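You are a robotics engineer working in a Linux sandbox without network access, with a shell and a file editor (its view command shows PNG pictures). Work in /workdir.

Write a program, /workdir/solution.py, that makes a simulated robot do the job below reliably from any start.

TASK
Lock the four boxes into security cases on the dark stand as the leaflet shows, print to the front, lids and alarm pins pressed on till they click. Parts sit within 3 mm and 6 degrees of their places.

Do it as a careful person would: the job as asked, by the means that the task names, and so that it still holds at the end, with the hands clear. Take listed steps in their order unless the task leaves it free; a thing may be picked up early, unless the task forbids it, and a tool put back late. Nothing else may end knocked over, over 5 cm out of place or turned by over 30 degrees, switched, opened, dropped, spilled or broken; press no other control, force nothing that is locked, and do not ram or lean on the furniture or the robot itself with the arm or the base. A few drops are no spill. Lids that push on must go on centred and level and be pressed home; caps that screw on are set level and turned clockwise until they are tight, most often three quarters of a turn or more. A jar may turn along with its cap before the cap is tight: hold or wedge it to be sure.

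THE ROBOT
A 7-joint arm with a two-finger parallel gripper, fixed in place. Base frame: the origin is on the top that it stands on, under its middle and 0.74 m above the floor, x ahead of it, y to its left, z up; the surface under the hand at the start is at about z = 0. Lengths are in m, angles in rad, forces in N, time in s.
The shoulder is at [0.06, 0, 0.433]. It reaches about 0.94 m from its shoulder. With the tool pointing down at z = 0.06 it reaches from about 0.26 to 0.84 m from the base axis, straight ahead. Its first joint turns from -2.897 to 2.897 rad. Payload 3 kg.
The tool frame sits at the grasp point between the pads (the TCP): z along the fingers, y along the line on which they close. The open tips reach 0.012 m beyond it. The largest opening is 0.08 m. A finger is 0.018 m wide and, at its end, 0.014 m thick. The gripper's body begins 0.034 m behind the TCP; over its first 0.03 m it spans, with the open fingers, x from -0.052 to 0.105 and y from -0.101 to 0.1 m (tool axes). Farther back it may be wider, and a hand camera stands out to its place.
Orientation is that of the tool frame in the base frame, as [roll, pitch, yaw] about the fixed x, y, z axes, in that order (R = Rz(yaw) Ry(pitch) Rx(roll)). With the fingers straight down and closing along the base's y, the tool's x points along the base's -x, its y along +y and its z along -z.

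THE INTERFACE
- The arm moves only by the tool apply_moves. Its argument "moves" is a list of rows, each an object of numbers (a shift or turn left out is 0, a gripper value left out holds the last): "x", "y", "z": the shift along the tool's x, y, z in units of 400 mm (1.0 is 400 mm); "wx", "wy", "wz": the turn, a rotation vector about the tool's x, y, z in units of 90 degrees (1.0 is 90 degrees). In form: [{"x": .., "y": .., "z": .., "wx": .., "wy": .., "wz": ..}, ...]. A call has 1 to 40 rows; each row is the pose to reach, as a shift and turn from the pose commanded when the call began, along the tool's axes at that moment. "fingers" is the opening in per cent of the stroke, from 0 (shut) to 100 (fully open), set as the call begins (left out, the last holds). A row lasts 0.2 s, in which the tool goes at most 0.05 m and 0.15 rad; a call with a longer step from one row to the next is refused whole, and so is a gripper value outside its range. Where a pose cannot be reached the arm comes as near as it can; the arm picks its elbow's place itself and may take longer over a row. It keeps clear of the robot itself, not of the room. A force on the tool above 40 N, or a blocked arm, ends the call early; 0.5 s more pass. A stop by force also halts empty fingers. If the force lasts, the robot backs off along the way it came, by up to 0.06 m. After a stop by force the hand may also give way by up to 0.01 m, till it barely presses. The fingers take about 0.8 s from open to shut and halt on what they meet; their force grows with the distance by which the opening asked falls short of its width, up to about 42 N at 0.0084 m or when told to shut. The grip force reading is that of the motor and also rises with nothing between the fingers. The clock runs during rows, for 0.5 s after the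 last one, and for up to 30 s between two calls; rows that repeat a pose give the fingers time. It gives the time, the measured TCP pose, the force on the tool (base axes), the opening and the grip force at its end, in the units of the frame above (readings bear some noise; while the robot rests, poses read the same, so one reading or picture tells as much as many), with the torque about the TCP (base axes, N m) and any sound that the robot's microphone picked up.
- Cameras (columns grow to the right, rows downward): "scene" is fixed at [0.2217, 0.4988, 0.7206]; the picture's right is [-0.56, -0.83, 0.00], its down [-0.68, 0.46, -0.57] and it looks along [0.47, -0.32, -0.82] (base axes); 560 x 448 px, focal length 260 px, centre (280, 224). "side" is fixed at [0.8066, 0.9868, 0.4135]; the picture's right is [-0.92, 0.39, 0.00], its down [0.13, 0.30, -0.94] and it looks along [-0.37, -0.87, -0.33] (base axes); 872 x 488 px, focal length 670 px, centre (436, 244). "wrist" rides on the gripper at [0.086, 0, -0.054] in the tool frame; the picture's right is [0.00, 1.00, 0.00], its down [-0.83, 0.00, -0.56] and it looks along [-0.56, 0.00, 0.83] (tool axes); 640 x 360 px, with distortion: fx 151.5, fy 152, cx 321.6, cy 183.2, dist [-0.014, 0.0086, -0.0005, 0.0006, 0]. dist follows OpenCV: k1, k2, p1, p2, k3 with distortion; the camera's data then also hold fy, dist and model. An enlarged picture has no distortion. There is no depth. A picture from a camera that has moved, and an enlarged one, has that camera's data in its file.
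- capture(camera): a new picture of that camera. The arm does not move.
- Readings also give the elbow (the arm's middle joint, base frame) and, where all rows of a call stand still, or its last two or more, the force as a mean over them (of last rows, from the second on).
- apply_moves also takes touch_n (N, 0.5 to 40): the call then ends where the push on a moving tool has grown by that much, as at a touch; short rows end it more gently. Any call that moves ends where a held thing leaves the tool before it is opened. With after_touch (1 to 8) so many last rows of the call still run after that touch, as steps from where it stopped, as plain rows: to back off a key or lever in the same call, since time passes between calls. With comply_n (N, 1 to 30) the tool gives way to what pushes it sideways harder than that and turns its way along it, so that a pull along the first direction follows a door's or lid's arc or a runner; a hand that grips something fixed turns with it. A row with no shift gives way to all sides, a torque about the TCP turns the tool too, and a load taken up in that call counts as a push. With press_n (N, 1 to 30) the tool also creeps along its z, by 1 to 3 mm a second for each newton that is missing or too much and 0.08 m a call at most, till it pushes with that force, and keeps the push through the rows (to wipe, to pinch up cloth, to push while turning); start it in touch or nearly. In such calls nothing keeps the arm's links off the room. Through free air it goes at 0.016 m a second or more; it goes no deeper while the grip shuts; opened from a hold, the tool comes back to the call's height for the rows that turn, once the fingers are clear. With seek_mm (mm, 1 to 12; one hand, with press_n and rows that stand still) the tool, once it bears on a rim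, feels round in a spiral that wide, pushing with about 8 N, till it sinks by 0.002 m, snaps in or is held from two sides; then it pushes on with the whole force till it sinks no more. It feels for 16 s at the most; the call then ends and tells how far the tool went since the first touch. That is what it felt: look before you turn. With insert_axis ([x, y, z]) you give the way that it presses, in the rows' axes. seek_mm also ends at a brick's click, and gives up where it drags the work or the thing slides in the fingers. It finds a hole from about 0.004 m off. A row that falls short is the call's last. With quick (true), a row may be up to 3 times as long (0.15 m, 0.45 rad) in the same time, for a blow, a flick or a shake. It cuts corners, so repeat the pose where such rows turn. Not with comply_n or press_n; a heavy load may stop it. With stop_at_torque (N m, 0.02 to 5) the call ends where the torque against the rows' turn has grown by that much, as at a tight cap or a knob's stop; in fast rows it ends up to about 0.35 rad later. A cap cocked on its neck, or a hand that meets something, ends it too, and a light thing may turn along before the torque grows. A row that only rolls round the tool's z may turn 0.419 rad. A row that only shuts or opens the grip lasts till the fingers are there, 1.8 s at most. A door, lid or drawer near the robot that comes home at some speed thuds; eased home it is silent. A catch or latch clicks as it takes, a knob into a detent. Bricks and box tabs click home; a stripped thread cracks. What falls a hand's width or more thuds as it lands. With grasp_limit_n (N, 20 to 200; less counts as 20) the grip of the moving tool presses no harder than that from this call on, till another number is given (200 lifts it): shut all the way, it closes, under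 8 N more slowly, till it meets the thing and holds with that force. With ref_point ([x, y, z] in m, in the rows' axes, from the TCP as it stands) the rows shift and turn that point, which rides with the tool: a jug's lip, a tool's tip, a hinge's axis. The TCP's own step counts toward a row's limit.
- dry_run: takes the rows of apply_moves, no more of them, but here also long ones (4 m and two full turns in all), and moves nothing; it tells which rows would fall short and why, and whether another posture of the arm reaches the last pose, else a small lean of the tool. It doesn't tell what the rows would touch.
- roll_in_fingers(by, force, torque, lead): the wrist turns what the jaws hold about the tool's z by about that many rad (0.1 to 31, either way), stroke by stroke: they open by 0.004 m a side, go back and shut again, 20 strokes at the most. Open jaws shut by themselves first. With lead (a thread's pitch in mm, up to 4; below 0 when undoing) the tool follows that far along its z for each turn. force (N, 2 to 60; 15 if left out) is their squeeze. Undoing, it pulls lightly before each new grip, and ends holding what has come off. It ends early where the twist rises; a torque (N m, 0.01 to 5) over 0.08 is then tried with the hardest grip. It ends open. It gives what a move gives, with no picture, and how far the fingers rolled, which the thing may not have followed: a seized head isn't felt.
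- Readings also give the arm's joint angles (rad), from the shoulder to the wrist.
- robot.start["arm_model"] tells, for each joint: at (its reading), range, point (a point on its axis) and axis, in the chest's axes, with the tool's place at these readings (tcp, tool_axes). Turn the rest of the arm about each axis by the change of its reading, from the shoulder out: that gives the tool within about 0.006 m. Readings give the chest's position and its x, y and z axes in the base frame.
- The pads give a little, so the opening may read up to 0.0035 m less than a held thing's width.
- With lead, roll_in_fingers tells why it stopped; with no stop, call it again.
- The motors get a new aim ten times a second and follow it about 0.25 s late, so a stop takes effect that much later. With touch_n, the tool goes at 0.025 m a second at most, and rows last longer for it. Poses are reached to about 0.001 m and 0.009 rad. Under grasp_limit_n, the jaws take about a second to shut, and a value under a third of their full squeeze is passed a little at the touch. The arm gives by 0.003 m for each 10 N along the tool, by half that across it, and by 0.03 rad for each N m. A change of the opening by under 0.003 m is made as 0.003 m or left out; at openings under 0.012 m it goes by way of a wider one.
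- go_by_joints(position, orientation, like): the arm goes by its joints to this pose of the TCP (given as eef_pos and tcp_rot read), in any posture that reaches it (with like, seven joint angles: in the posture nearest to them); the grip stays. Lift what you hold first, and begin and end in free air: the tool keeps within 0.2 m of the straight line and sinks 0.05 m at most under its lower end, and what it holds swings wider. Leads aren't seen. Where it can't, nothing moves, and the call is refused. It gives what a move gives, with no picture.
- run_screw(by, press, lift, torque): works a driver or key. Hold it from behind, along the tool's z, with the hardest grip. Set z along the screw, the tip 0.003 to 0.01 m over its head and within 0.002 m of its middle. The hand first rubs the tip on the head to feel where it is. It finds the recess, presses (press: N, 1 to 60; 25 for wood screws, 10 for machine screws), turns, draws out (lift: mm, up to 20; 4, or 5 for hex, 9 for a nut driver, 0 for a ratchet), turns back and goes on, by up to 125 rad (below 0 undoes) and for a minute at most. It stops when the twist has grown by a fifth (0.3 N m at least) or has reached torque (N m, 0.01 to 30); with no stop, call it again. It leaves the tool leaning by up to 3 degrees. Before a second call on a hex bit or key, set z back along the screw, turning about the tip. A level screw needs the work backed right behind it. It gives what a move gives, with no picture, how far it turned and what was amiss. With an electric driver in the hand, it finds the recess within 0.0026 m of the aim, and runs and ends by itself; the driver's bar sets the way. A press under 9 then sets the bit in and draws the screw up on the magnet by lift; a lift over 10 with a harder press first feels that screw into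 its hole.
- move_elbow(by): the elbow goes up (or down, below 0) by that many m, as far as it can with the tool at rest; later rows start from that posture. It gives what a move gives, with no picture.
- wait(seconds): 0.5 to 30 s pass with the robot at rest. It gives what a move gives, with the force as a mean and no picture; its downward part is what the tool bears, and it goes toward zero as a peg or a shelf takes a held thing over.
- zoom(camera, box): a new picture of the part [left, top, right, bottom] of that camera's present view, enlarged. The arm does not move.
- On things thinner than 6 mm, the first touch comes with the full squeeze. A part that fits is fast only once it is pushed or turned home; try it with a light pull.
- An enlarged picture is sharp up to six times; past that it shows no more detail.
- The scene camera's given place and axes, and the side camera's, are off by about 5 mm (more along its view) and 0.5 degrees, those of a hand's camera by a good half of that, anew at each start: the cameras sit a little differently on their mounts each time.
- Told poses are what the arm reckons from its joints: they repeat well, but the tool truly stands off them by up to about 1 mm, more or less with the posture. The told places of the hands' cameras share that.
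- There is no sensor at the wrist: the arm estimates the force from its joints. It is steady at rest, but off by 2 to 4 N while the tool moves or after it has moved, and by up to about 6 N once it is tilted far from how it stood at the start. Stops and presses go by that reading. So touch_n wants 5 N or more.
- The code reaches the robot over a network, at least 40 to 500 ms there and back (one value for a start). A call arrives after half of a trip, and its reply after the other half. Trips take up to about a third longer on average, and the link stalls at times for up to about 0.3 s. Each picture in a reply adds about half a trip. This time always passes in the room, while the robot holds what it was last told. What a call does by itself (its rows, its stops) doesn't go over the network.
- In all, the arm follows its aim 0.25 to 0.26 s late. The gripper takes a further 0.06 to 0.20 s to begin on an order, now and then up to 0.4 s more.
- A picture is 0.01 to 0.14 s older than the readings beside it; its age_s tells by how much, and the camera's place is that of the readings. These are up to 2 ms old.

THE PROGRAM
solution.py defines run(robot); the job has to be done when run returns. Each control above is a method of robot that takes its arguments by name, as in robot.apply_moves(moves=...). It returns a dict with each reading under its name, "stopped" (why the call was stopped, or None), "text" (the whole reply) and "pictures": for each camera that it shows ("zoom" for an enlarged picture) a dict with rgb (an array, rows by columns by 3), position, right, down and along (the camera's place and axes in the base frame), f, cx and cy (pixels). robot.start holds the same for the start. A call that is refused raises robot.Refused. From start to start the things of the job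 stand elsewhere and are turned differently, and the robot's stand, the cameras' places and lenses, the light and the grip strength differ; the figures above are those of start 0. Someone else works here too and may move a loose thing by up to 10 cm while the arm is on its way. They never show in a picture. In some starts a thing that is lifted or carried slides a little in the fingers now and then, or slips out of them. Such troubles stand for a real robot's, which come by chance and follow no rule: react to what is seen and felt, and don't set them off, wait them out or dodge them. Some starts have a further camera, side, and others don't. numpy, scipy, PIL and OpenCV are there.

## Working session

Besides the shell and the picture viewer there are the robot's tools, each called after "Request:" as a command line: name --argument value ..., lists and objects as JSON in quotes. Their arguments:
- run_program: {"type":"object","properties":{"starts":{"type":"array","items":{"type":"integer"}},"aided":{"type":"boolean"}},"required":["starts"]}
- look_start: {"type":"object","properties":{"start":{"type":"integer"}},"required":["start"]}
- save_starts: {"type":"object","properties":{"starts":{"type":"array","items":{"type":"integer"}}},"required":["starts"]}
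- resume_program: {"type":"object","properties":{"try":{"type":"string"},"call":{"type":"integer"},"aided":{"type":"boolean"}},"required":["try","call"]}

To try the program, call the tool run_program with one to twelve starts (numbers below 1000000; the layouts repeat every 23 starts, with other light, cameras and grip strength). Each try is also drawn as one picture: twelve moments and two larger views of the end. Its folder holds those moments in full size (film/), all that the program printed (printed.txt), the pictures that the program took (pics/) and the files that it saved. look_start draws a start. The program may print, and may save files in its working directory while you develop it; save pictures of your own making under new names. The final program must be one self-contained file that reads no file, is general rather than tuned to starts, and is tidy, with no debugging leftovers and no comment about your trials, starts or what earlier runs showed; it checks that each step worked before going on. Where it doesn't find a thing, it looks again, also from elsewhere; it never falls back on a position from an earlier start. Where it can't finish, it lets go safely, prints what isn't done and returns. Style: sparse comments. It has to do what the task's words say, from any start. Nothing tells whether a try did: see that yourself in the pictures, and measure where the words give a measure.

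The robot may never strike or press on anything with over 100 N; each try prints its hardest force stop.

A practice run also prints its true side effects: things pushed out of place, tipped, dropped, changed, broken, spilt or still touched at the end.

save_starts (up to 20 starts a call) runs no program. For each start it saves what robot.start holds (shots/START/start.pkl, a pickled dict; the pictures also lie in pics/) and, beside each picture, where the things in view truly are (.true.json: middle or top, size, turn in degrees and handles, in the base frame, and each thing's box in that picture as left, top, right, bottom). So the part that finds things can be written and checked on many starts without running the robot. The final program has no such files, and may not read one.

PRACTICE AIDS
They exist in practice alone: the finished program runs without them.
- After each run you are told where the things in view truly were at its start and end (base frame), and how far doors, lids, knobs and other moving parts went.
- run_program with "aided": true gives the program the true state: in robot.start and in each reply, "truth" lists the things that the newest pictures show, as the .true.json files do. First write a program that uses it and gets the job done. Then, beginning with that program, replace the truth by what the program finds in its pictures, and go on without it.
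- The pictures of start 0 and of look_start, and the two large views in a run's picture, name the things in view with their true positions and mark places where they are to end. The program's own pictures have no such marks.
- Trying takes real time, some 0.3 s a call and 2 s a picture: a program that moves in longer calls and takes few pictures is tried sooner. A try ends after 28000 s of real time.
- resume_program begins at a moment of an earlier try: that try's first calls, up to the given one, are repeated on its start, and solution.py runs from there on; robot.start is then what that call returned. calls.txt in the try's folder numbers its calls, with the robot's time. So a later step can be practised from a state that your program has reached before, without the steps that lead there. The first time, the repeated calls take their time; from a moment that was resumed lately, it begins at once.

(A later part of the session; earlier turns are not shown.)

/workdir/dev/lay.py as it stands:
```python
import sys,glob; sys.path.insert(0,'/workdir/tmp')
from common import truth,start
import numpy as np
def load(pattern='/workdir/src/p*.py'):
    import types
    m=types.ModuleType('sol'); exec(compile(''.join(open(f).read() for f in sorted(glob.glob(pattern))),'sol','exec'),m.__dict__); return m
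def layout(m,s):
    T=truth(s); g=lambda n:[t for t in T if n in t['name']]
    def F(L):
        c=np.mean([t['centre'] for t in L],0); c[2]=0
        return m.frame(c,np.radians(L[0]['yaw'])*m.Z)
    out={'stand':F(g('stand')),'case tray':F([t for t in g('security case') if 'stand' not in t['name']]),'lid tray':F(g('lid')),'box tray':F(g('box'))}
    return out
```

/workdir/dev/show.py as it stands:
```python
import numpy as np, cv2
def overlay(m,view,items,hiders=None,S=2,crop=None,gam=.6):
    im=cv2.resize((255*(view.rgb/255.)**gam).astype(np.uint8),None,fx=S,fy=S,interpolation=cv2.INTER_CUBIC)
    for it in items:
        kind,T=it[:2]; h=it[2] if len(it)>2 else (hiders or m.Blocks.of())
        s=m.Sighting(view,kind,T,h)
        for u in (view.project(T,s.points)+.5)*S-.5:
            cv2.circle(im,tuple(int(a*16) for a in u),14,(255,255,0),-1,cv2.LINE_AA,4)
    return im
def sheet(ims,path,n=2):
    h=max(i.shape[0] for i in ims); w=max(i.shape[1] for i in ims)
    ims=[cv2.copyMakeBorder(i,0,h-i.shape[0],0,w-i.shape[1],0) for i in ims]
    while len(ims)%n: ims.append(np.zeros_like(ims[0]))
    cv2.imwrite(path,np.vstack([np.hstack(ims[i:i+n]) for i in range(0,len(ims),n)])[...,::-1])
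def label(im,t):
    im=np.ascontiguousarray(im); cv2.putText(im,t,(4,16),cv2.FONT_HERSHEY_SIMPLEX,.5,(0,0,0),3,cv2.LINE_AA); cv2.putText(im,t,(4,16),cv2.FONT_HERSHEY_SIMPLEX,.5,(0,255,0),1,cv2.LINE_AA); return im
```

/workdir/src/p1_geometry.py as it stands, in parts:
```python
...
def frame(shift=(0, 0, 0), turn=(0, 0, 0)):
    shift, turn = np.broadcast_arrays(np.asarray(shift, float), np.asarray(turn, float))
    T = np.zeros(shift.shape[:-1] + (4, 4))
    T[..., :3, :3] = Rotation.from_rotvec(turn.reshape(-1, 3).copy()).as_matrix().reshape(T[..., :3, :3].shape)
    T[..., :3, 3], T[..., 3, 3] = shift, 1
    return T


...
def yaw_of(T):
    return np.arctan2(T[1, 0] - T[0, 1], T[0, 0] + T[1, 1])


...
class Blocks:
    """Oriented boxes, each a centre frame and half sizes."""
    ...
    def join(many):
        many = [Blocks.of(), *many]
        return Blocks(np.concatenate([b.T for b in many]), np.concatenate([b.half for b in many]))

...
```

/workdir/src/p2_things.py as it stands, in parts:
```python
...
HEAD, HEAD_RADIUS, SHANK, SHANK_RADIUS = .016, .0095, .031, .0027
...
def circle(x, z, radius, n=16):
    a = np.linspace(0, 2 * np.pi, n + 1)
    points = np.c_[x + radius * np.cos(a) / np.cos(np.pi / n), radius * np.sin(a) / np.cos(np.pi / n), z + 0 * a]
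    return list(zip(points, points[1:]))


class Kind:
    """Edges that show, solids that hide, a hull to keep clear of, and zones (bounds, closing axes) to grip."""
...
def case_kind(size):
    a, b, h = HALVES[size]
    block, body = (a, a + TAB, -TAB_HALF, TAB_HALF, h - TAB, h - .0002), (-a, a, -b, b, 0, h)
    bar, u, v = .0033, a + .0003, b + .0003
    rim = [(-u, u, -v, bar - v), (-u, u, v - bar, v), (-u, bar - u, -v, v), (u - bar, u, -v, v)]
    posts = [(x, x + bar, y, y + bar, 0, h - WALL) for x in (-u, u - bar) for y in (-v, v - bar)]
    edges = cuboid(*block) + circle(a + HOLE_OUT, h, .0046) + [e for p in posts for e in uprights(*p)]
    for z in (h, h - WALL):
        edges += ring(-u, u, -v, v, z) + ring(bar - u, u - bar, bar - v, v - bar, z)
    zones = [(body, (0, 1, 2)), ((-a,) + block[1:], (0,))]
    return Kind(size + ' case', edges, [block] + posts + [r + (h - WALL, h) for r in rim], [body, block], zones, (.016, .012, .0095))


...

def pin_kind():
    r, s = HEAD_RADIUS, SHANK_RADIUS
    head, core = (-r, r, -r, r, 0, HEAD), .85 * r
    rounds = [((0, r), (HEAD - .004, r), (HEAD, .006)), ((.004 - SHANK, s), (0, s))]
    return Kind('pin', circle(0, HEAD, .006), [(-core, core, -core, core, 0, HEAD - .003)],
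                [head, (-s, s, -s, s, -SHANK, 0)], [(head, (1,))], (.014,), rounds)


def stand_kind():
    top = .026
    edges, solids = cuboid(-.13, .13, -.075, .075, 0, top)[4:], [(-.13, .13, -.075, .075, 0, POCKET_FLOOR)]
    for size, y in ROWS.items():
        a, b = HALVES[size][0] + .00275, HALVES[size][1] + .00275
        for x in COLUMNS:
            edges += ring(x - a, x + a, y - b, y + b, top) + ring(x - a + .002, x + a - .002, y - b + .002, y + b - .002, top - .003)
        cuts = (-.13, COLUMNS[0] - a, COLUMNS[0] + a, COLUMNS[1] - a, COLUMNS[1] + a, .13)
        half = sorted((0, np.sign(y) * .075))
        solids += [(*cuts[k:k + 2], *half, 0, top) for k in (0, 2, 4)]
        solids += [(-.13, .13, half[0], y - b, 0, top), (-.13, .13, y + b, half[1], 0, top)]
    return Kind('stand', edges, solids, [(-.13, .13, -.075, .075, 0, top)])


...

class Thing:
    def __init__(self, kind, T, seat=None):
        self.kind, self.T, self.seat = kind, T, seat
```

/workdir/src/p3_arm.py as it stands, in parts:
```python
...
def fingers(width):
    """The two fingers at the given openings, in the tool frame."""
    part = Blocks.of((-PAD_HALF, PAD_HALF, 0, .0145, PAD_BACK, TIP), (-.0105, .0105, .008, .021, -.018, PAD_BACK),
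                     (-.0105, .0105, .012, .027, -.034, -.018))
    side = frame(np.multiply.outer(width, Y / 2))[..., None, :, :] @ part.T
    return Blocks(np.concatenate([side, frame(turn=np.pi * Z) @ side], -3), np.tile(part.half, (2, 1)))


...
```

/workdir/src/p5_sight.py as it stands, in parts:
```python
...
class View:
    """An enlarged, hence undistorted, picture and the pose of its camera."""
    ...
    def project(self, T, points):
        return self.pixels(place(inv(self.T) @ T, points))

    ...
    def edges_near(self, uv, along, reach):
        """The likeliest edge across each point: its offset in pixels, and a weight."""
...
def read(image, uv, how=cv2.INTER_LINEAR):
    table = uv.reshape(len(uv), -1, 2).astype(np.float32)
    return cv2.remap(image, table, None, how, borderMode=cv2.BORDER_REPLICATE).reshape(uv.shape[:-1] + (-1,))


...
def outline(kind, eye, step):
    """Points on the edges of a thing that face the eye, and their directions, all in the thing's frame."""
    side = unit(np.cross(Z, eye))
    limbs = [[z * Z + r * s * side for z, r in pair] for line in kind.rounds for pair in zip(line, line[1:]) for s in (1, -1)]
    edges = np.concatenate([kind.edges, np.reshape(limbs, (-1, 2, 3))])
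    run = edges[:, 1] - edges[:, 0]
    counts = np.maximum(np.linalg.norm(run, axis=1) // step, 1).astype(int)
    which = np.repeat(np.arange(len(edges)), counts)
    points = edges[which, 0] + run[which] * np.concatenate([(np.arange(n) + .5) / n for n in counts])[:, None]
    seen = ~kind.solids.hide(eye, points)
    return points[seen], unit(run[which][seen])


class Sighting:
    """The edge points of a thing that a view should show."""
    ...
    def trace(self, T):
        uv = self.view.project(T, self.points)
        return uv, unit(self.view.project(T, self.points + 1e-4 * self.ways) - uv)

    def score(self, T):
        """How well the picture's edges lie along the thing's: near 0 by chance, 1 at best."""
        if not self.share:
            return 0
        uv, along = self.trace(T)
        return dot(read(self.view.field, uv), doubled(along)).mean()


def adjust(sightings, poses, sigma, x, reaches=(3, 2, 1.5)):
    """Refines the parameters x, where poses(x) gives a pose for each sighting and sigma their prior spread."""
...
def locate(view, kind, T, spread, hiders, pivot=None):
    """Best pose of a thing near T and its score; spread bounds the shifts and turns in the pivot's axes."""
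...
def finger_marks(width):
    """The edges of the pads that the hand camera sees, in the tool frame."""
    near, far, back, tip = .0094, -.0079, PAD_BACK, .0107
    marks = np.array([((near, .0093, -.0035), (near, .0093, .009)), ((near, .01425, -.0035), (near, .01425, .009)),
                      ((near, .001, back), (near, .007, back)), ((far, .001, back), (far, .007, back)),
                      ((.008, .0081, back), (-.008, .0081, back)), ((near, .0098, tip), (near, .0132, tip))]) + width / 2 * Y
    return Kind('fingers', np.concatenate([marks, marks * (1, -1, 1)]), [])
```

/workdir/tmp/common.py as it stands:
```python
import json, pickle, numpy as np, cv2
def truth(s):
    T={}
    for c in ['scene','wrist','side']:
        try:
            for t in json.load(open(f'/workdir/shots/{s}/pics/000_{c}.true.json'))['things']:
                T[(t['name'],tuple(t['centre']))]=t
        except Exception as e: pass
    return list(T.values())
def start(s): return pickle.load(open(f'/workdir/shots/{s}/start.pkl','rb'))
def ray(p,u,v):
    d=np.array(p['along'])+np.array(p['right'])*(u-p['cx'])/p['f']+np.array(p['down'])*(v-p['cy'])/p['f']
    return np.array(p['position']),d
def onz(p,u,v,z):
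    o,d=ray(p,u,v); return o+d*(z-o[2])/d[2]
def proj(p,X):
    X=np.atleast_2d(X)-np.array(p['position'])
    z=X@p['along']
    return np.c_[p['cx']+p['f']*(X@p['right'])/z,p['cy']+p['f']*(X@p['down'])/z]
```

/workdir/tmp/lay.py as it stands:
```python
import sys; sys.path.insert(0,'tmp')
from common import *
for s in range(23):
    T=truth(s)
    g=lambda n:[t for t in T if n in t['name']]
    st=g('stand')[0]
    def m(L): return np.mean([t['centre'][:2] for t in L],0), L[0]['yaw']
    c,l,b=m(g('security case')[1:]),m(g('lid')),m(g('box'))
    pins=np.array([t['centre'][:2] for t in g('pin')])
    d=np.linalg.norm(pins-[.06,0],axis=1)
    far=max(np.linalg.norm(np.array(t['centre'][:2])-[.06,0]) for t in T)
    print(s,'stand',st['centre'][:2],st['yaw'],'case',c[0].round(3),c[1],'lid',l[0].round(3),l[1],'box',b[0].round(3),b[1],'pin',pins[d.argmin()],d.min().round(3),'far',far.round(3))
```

View /workdir/tmp/a.png

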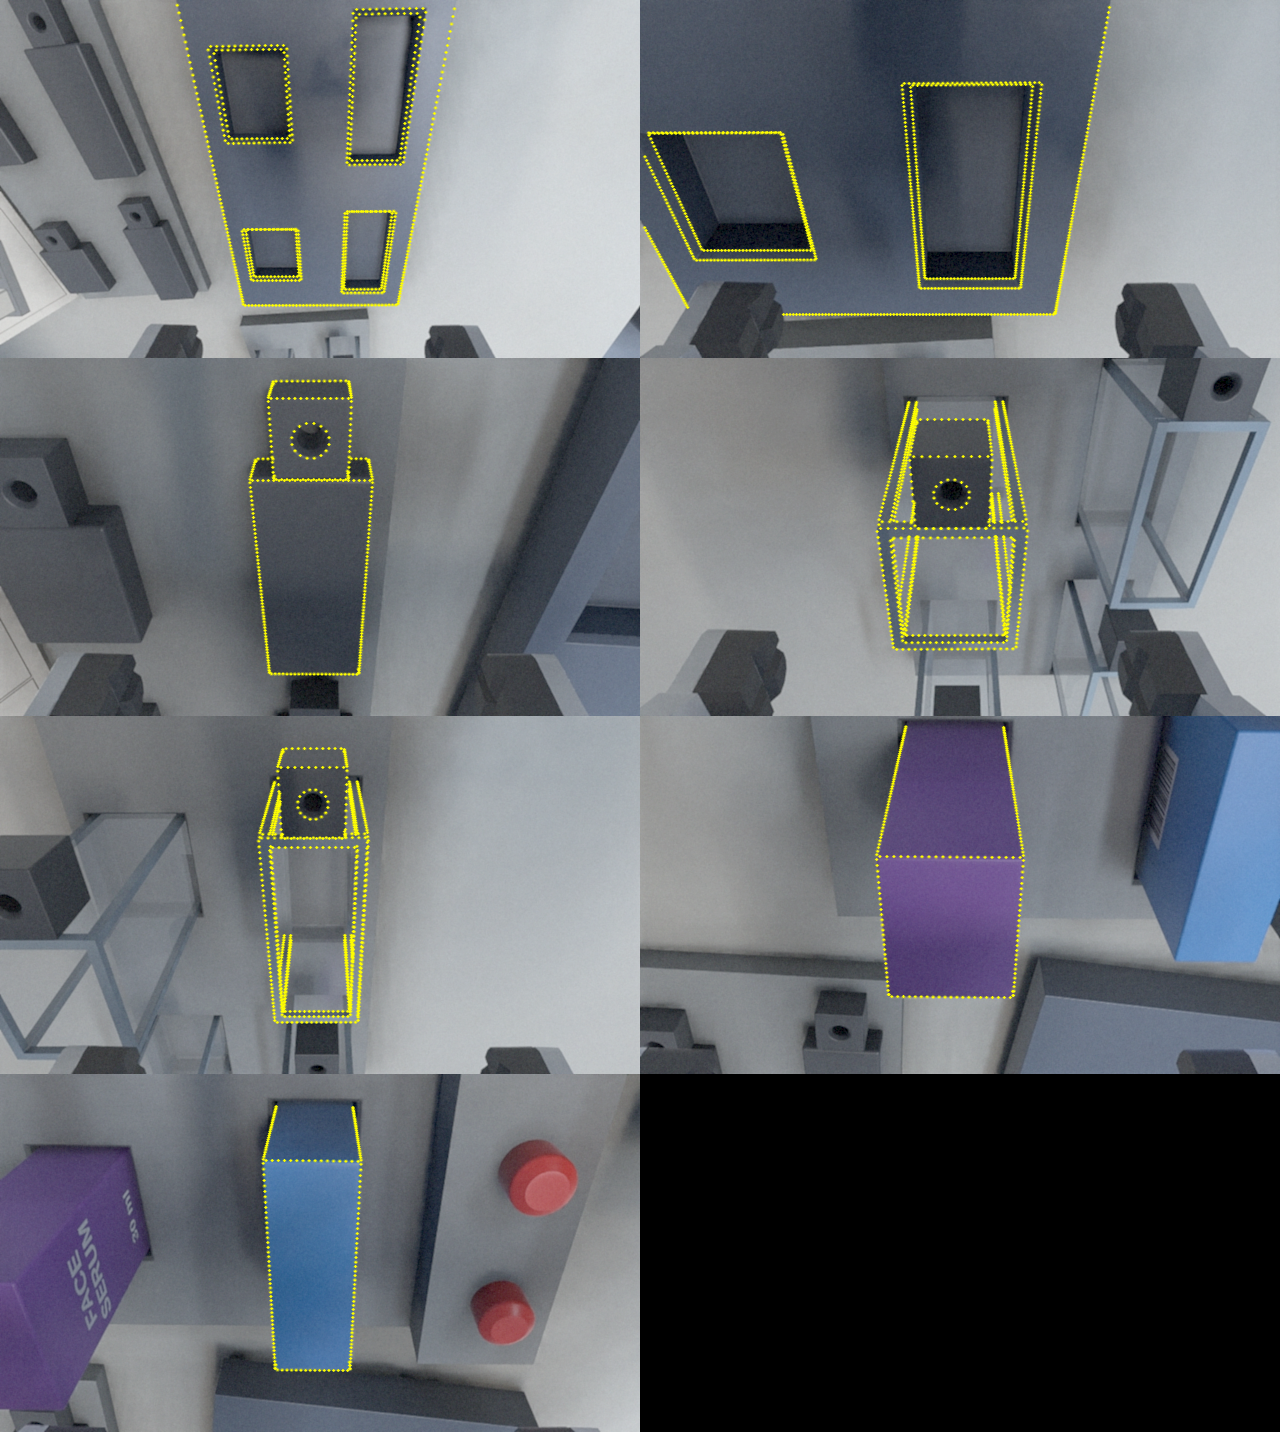

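```bash
cd /workdir/dev && cat > v2.py <<'EOF'
from lay import *
from show import *
import pickle,time
m=load(); globals().update({k:v for k,v in m.__dict__.items() if not k.startswith('__')})
np.set_printoptions(suppress=True,linewidth=200)
L=pickle.load(open('../runs/004_start22/log.pkl','rb')); P=pickle.load(open('P1.pkl','rb'))
C=frame([P['cx'],P['cy'],P['cz_']],[P['ca'],P['cb'],P['cc']])
lay=layout(m,22); tools=[frame(l['reading']['eef_pos'],Rotation.from_euler('xyz',l['reading']['tcp_rot']).as_rotvec()) for l in L]
ims=[]
for i in (21,22,23):
    v=View(L[i]['pic'],C)
    for x in (-.075,-.025,.025,.075):
        T0=lay['box tray']@frame((x,-.105,.037))
        T,s=locate(v,PIN,T0,(.005,.005,.001,.001,.001,.001),Blocks.of())
        if s:
            print(i,x,((inv(T0)@T)[:3,3]*1e3).round(2),round(s,2))
            u=v.project(T,np.array([[0,0,.008]]))[0].astype(int)*4; im=overlay(m,v,[(PIN,T)],S=4); im=cv2.copyMakeBorder(im,200,200,200,200,0)[u[1]:u[1]+400,u[0]:u[0]+400]; ims.append(im)
sheet(ims,'../tmp/a.png',3)
print('ref',np.array([P[k] for k in ('cx','cy','cz_','ca','cb','cc')])*1e3)
for fi,si in [(6,[0]),(6,[1]),(6,[2]),(7,[0]),(6,[0,1]),(6,[0,2]),(6,[0,3]),(6,[3]),(6,[4]),(6,[5])]:
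    I=np.eye(4); vf=View(L[fi]['pic'],I); vs=[View(L[k]['pic'],I) for k in si]
    marks=finger_marks(L[fi]['reading']['grip_width'])
    Tf,s=locate(vf,marks,tools[fi],(.008,.008,.008,.001,.001,.001),Blocks.of())
    c0=inv(vf.T)@tools[fi]@inv(Tf)@vf.T
    hid=lambda k:fingers(np.array(.08)).at(tools[k])
    Ts=[locate(v,STAND,lay['stand'],(.01,.01,.01,.02,.02,.05),hid(k))[0] for v,k in zip(vs,si)]
    sg=[Sighting(vf,marks,Tf,Blocks.of())]+[Sighting(v,STAND,T,hid(k)) for v,T,k in zip(vs,Ts,si)]
    S0=vs[0].T@c0@inv(vs[0].T)@Ts[0]; S0=frame(S0[:3,3]*(1,1,0),yaw_of(S0)*Z)
    def poses(x):
        back=inv(frame(x[:3],x[3:6]))
        return [s.view.T@back@inv(s.view.T)@T for s,T in zip(sg,[tools[fi]]+[S0@frame(x[6:9],x[9:])]*len(si))]
    x=adjust(sg,poses,np.array([.004]*3+[.007]*3+[.005,.005,.0007,.0007,.0007,.02]),np.r_[c0[:3,3],np.zeros(9)],(6,4,3,2,1.5))
    print(fi,si,round(s,2),(x*1e3).round(2),[round(s.score(T),2) for s,T in zip(sg,poses(x))])
EOF
python3 v2.py
```

```text
21 -0.075 [-0.4   0.45 -0.01] 0.23
21 -0.025 [-0.62  0.27  0.01] 0.19
22 -0.075 [-1.02  0.97 -0.04] 0.31
22 -0.025 [-1.13  0.29 -0.01] 0.31
22 0.025 [-0.8   0.16 -0.01] 0.24
23 -0.075 [-0.72  0.53 -0.05] 0.33
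ref [ 3.22183445 -0.03745539 -2.99099156 -2.77477445 -7.85732165  0.56908817]
6 [0] 0.84 [ 2.82 -0.31 -2.86 -2.43 -3.7  -1.31 -0.45  0.58 -0.82 -0.08 -0.05 -1.13] [np.float64(0.85), np.float64(0.86)]
6 [1] 0.84 [ 3.08 -0.35 -2.83 -2.9  -5.71 -0.65 -0.84 -0.32 -0.73  0.02 -0.15 -3.  ] [np.float64(0.85), np.float64(0.85)]
6 [2] 0.84 [ 3.13 -0.38 -2.81 -3.25 -6.1  -0.52  0.57  0.8  -0.87 -0.1   0.13 -3.35] [np.float64(0.85), np.float64(0.85)]
7 [0] 0.88 [ 2.83 -0.14 -2.5  -2.84 -3.78 -2.35 -0.46  0.77 -0.95 -0.07 -0.01 -0.25] [np.float64(0.88), np.float64(0.86)]
6 [0, 1] 0.84 [ 3.28 -0.35 -2.82 -3.1  -7.36 -0.37 -0.56  0.93 -0.75  0.   -0.08 -4.35] [np.float64(0.86), np.float64(0.86), np.float64(0.85)]
6 [0, 2] 0.84 [ 3.47 -0.42 -2.74 -4.21 -8.94 -0.18 -0.88  1.09 -0.84  0.03  0.18 -5.3 ] [np.float64(0.85), np.float64(0.86), np.float64(0.84)]
6 [0, 3] 0.84 [ 3.7  -0.45 -2.75 -3.9  -9.7   2.71 -0.75  0.91 -0.74  0.14  0.29 -8.17] [np.float64(0.85), np.float64(0.86), np.float64(0.72)]
6 [3] 0.84 [ 3.   -0.23 -2.88 -1.7  -5.12 -0.94 -0.12  0.15 -0.83 -0.09 -0.09 -2.26] [np.float64(0.86), np.float64(0.72)]
6 [4] 0.84 [ 2.6  -0.54 -2.77 -4.67 -1.94 -1.59 -0.28 -0.38 -0.58  0.09 -0.08  0.06] [np.float64(0.85), np.float64(0.75)]
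6 [5] 0.84 [ 3.2  -0.44 -2.78 -3.91 -6.6  -0.32  0.34  0.22 -0.81 -0.09  0.09 -3.87] [np.float64(0.85), np.float64(0.62)]
```

View /workdir/tmp/a.png

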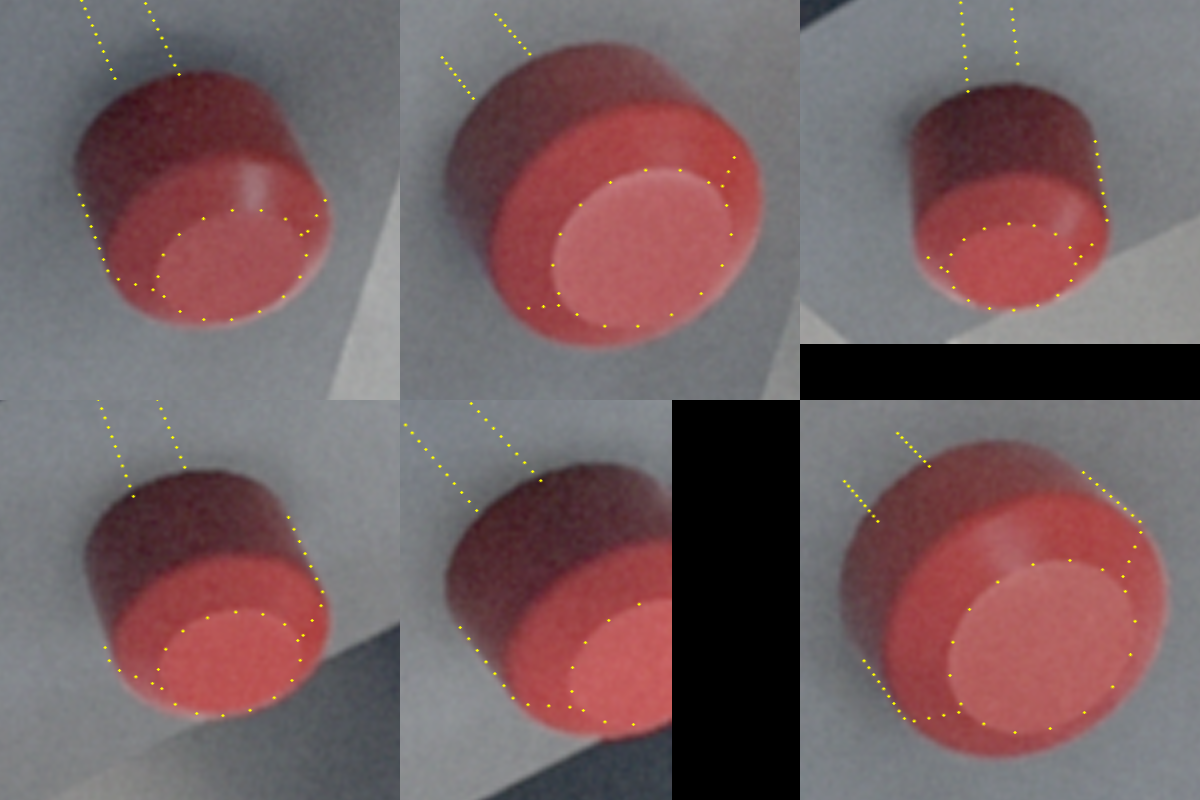

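```bash
cd /workdir && python3 - <<'EOF'
s=open('src/p2_things.py').read()
old=s[s.index("def pin_kind():"):s.index("def stand_kind():")]
new='''def drum(radius, z0, z1):
    a, b = radius * np.cos(np.pi / 16), radius * np.sin(np.pi / 16) + .0003
    return [Blocks.of((-a, a, -b, b, z0, z1)).at(frame(turn=k * np.pi / 8 * Z)) for k in range(8)]


def pin_kind():
    r, s, shoulder, flat = HEAD_RADIUS, SHANK_RADIUS, HEAD - .004, .006
    head = (-r, r, -r, r, 0, HEAD)
    edges = circle(0, HEAD, flat) + circle(0, shoulder, r, 32) + circle(0, 0, r, 32)
    return Kind('pin', edges, Blocks.join(drum(r, 0, shoulder) + drum(flat, 0, HEAD)), [head, (-s, s, -s, s, -SHANK, 0)],
                [(head, (1,))], (.014,), [(r, 0, shoulder), (s, .004 - SHANK, 0)], .005)


'''
s=s.replace(old,new)
s=s.replace("[body, block], zones,","[body, block[:4] + (0, h)], zones,")
old=s[s.index("class Thing:"):]
s=s.replace(old,'''class Thing:
    """Something on the table, with its pose and the thing that it sits in."""

    def __init__(self, kind, T, seat=None):
        self.kind, self.T, self.seat, self.fitted = kind, T, seat, False

    def within(self, other):
        return self is other or (self.seat is not None and self.seat.within(other))
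''')
open('src/p2_things.py','w').write(s)
s=open('src/p5_sight.py').read()
s=s.replace("limbs = [[z * Z + r * s * side for z, r in pair] for line in kind.rounds for pair in zip(line, line[1:]) for s in (1, -1)]",
"limbs = [[z * Z + r * s * side for z in ends] for r, *ends in kind.rounds for s in (1, -1)]")
open('src/p5_sight.py','w').write(s)
EOF
cd dev && python3 v2.py | head -7
```

```text
21 -0.075 [-0.9   0.68 -0.13] 0.56
21 -0.025 [-1.21 -0.28 -0.23] 0.66
22 -0.075 [-1.62 -0.37 -0.09] 0.56
22 -0.025 [-1.27 -0.7  -0.06] 0.59
22 0.025 [-0.73 -0.97  0.02] 0.49
23 -0.075 [-1.18  0.54 -0.28] 0.68
ref [ 3.22183445 -0.03745539 -2.99099156 -2.77477445 -7.85732165  0.56908817]
```

View /workdir/tmp/a.png

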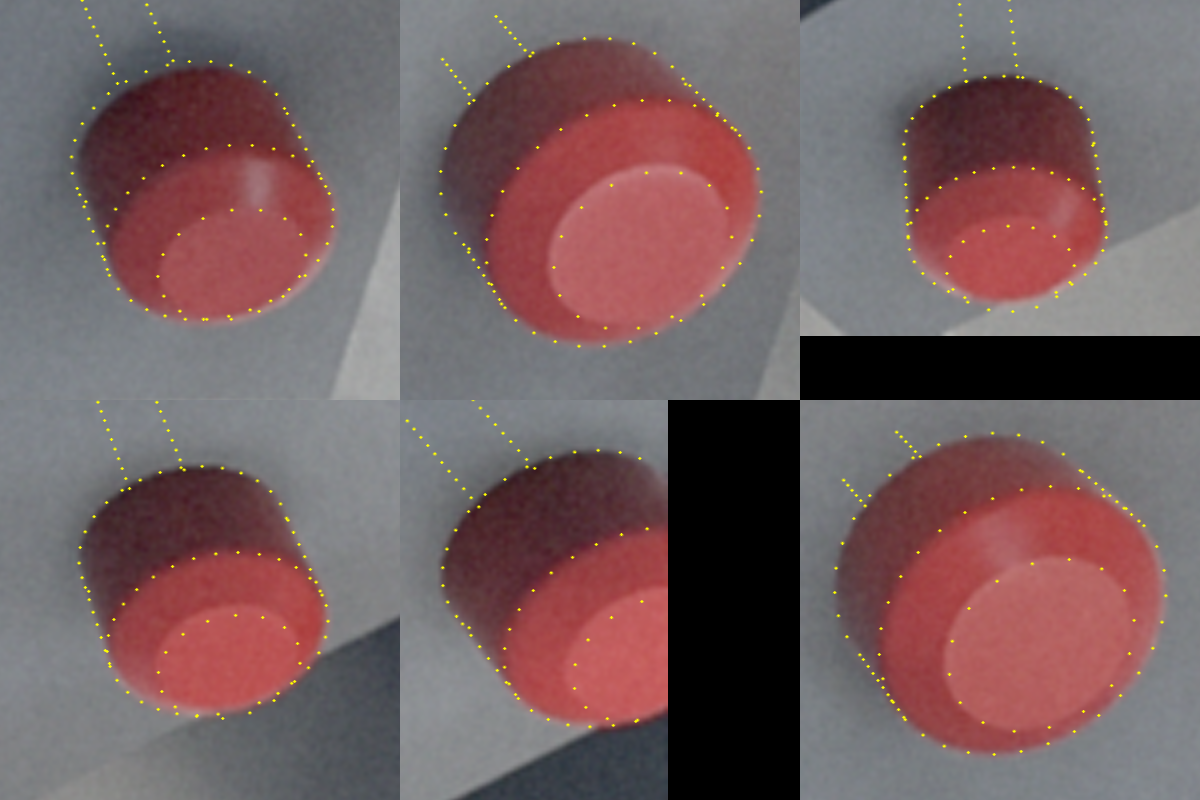

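```bash
cd /workdir/dev && cat > v3.py <<'EOF'
from lay import *
from show import *
import pickle,time
from scipy.optimize import minimize
m=load(); globals().update({k:v for k,v in m.__dict__.items() if not k.startswith('__')})
np.set_printoptions(suppress=True,linewidth=200)
L=pickle.load(open('../runs/004_start22/log.pkl','rb')); P=pickle.load(open('P1.pkl','rb'))
C=frame([P['cx'],P['cy'],P['cz_']],[P['ca'],P['cb'],P['cc']])
lay=layout(m,22)
V={i:View(L[i]['pic'],C) for i in (21,22,23)}
def kind(p):
    r,flat,sh,top=p
    edges = circle(0, top, flat) + circle(0, sh, r, 32) + circle(0, 0, r, 32)
    return Kind('pin', edges, Blocks.join(drum(r, 0, sh) + drum(flat, 0, top)),None,(),(),[(r,0,sh)])
items=[(21,-.075),(21,-.025),(22,-.075),(22,-.025),(22,.025),(23,-.075)]
Ts=[locate(V[i],kind([.0095,.006,.012,.016]),lay['box tray']@frame((x,-.105,.037)),(.005,.005,.001,.001,.001,.001),Blocks.of())[0] for i,x in items]
def cost(p,show=False):
    k=kind(p*1e-3); tot=0; ims=[]
    for (i,x),T in zip(items,Ts):
        s=Sighting(V[i],k,T,Blocks.of()); f=lambda x:[T@frame(x)]
        x=adjust([s],f,np.array([.003,.003,.002]),np.zeros(3),(3,2)); T2=f(x)[0]
        uv,al=s.trace(T2); o,n,w=V[i].edges_near(uv,al,2.5); tot+=(w*np.log1p((o/.7)**2)).sum()/w.sum()
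        if show:
            print((inv(lay['box tray'])@T2)[:3,3]*1e3,s.score(T2))
            u=V[i].project(T2,np.array([[0,0,.008]]))[0].astype(int)*4; im=overlay(m,V[i],[(k,T2)],S=4); ims.append(cv2.copyMakeBorder(im,200,200,200,200,0)[u[1]:u[1]+400,u[0]:u[0]+400])
    if show: sheet(ims,'../tmp/a.png',3)
    return tot
p0=np.array([9.5,6,12,15.5]); r=minimize(cost,p0,method='Nelder-Mead',options=dict(initial_simplex=np.r_[[p0],p0+np.eye(4)*.5],xatol=.03,fatol=.005)); print(r.x,r.fun); cost(r.x,True)
EOF
python3 v3.py
```

```text
[ 9.3316766   6.09631394 12.26270604 15.42295351] 1.705777221434336
[ -77.27057126 -105.28384363   35.56081399] 0.8306807403569428
[ -26.11142388 -105.23559501   36.61890907] 0.8730738810438817
[ -77.10322637 -106.14116959   35.65747538] 0.8297858809728316
[ -26.18862901 -105.64354132   36.72954284] 0.863662300814859
[  24.13286126 -105.93755882   36.75002547] 0.8769297351174559
[ -76.56540754 -104.30592084   35.8870583 ] 0.8570506280222688
```

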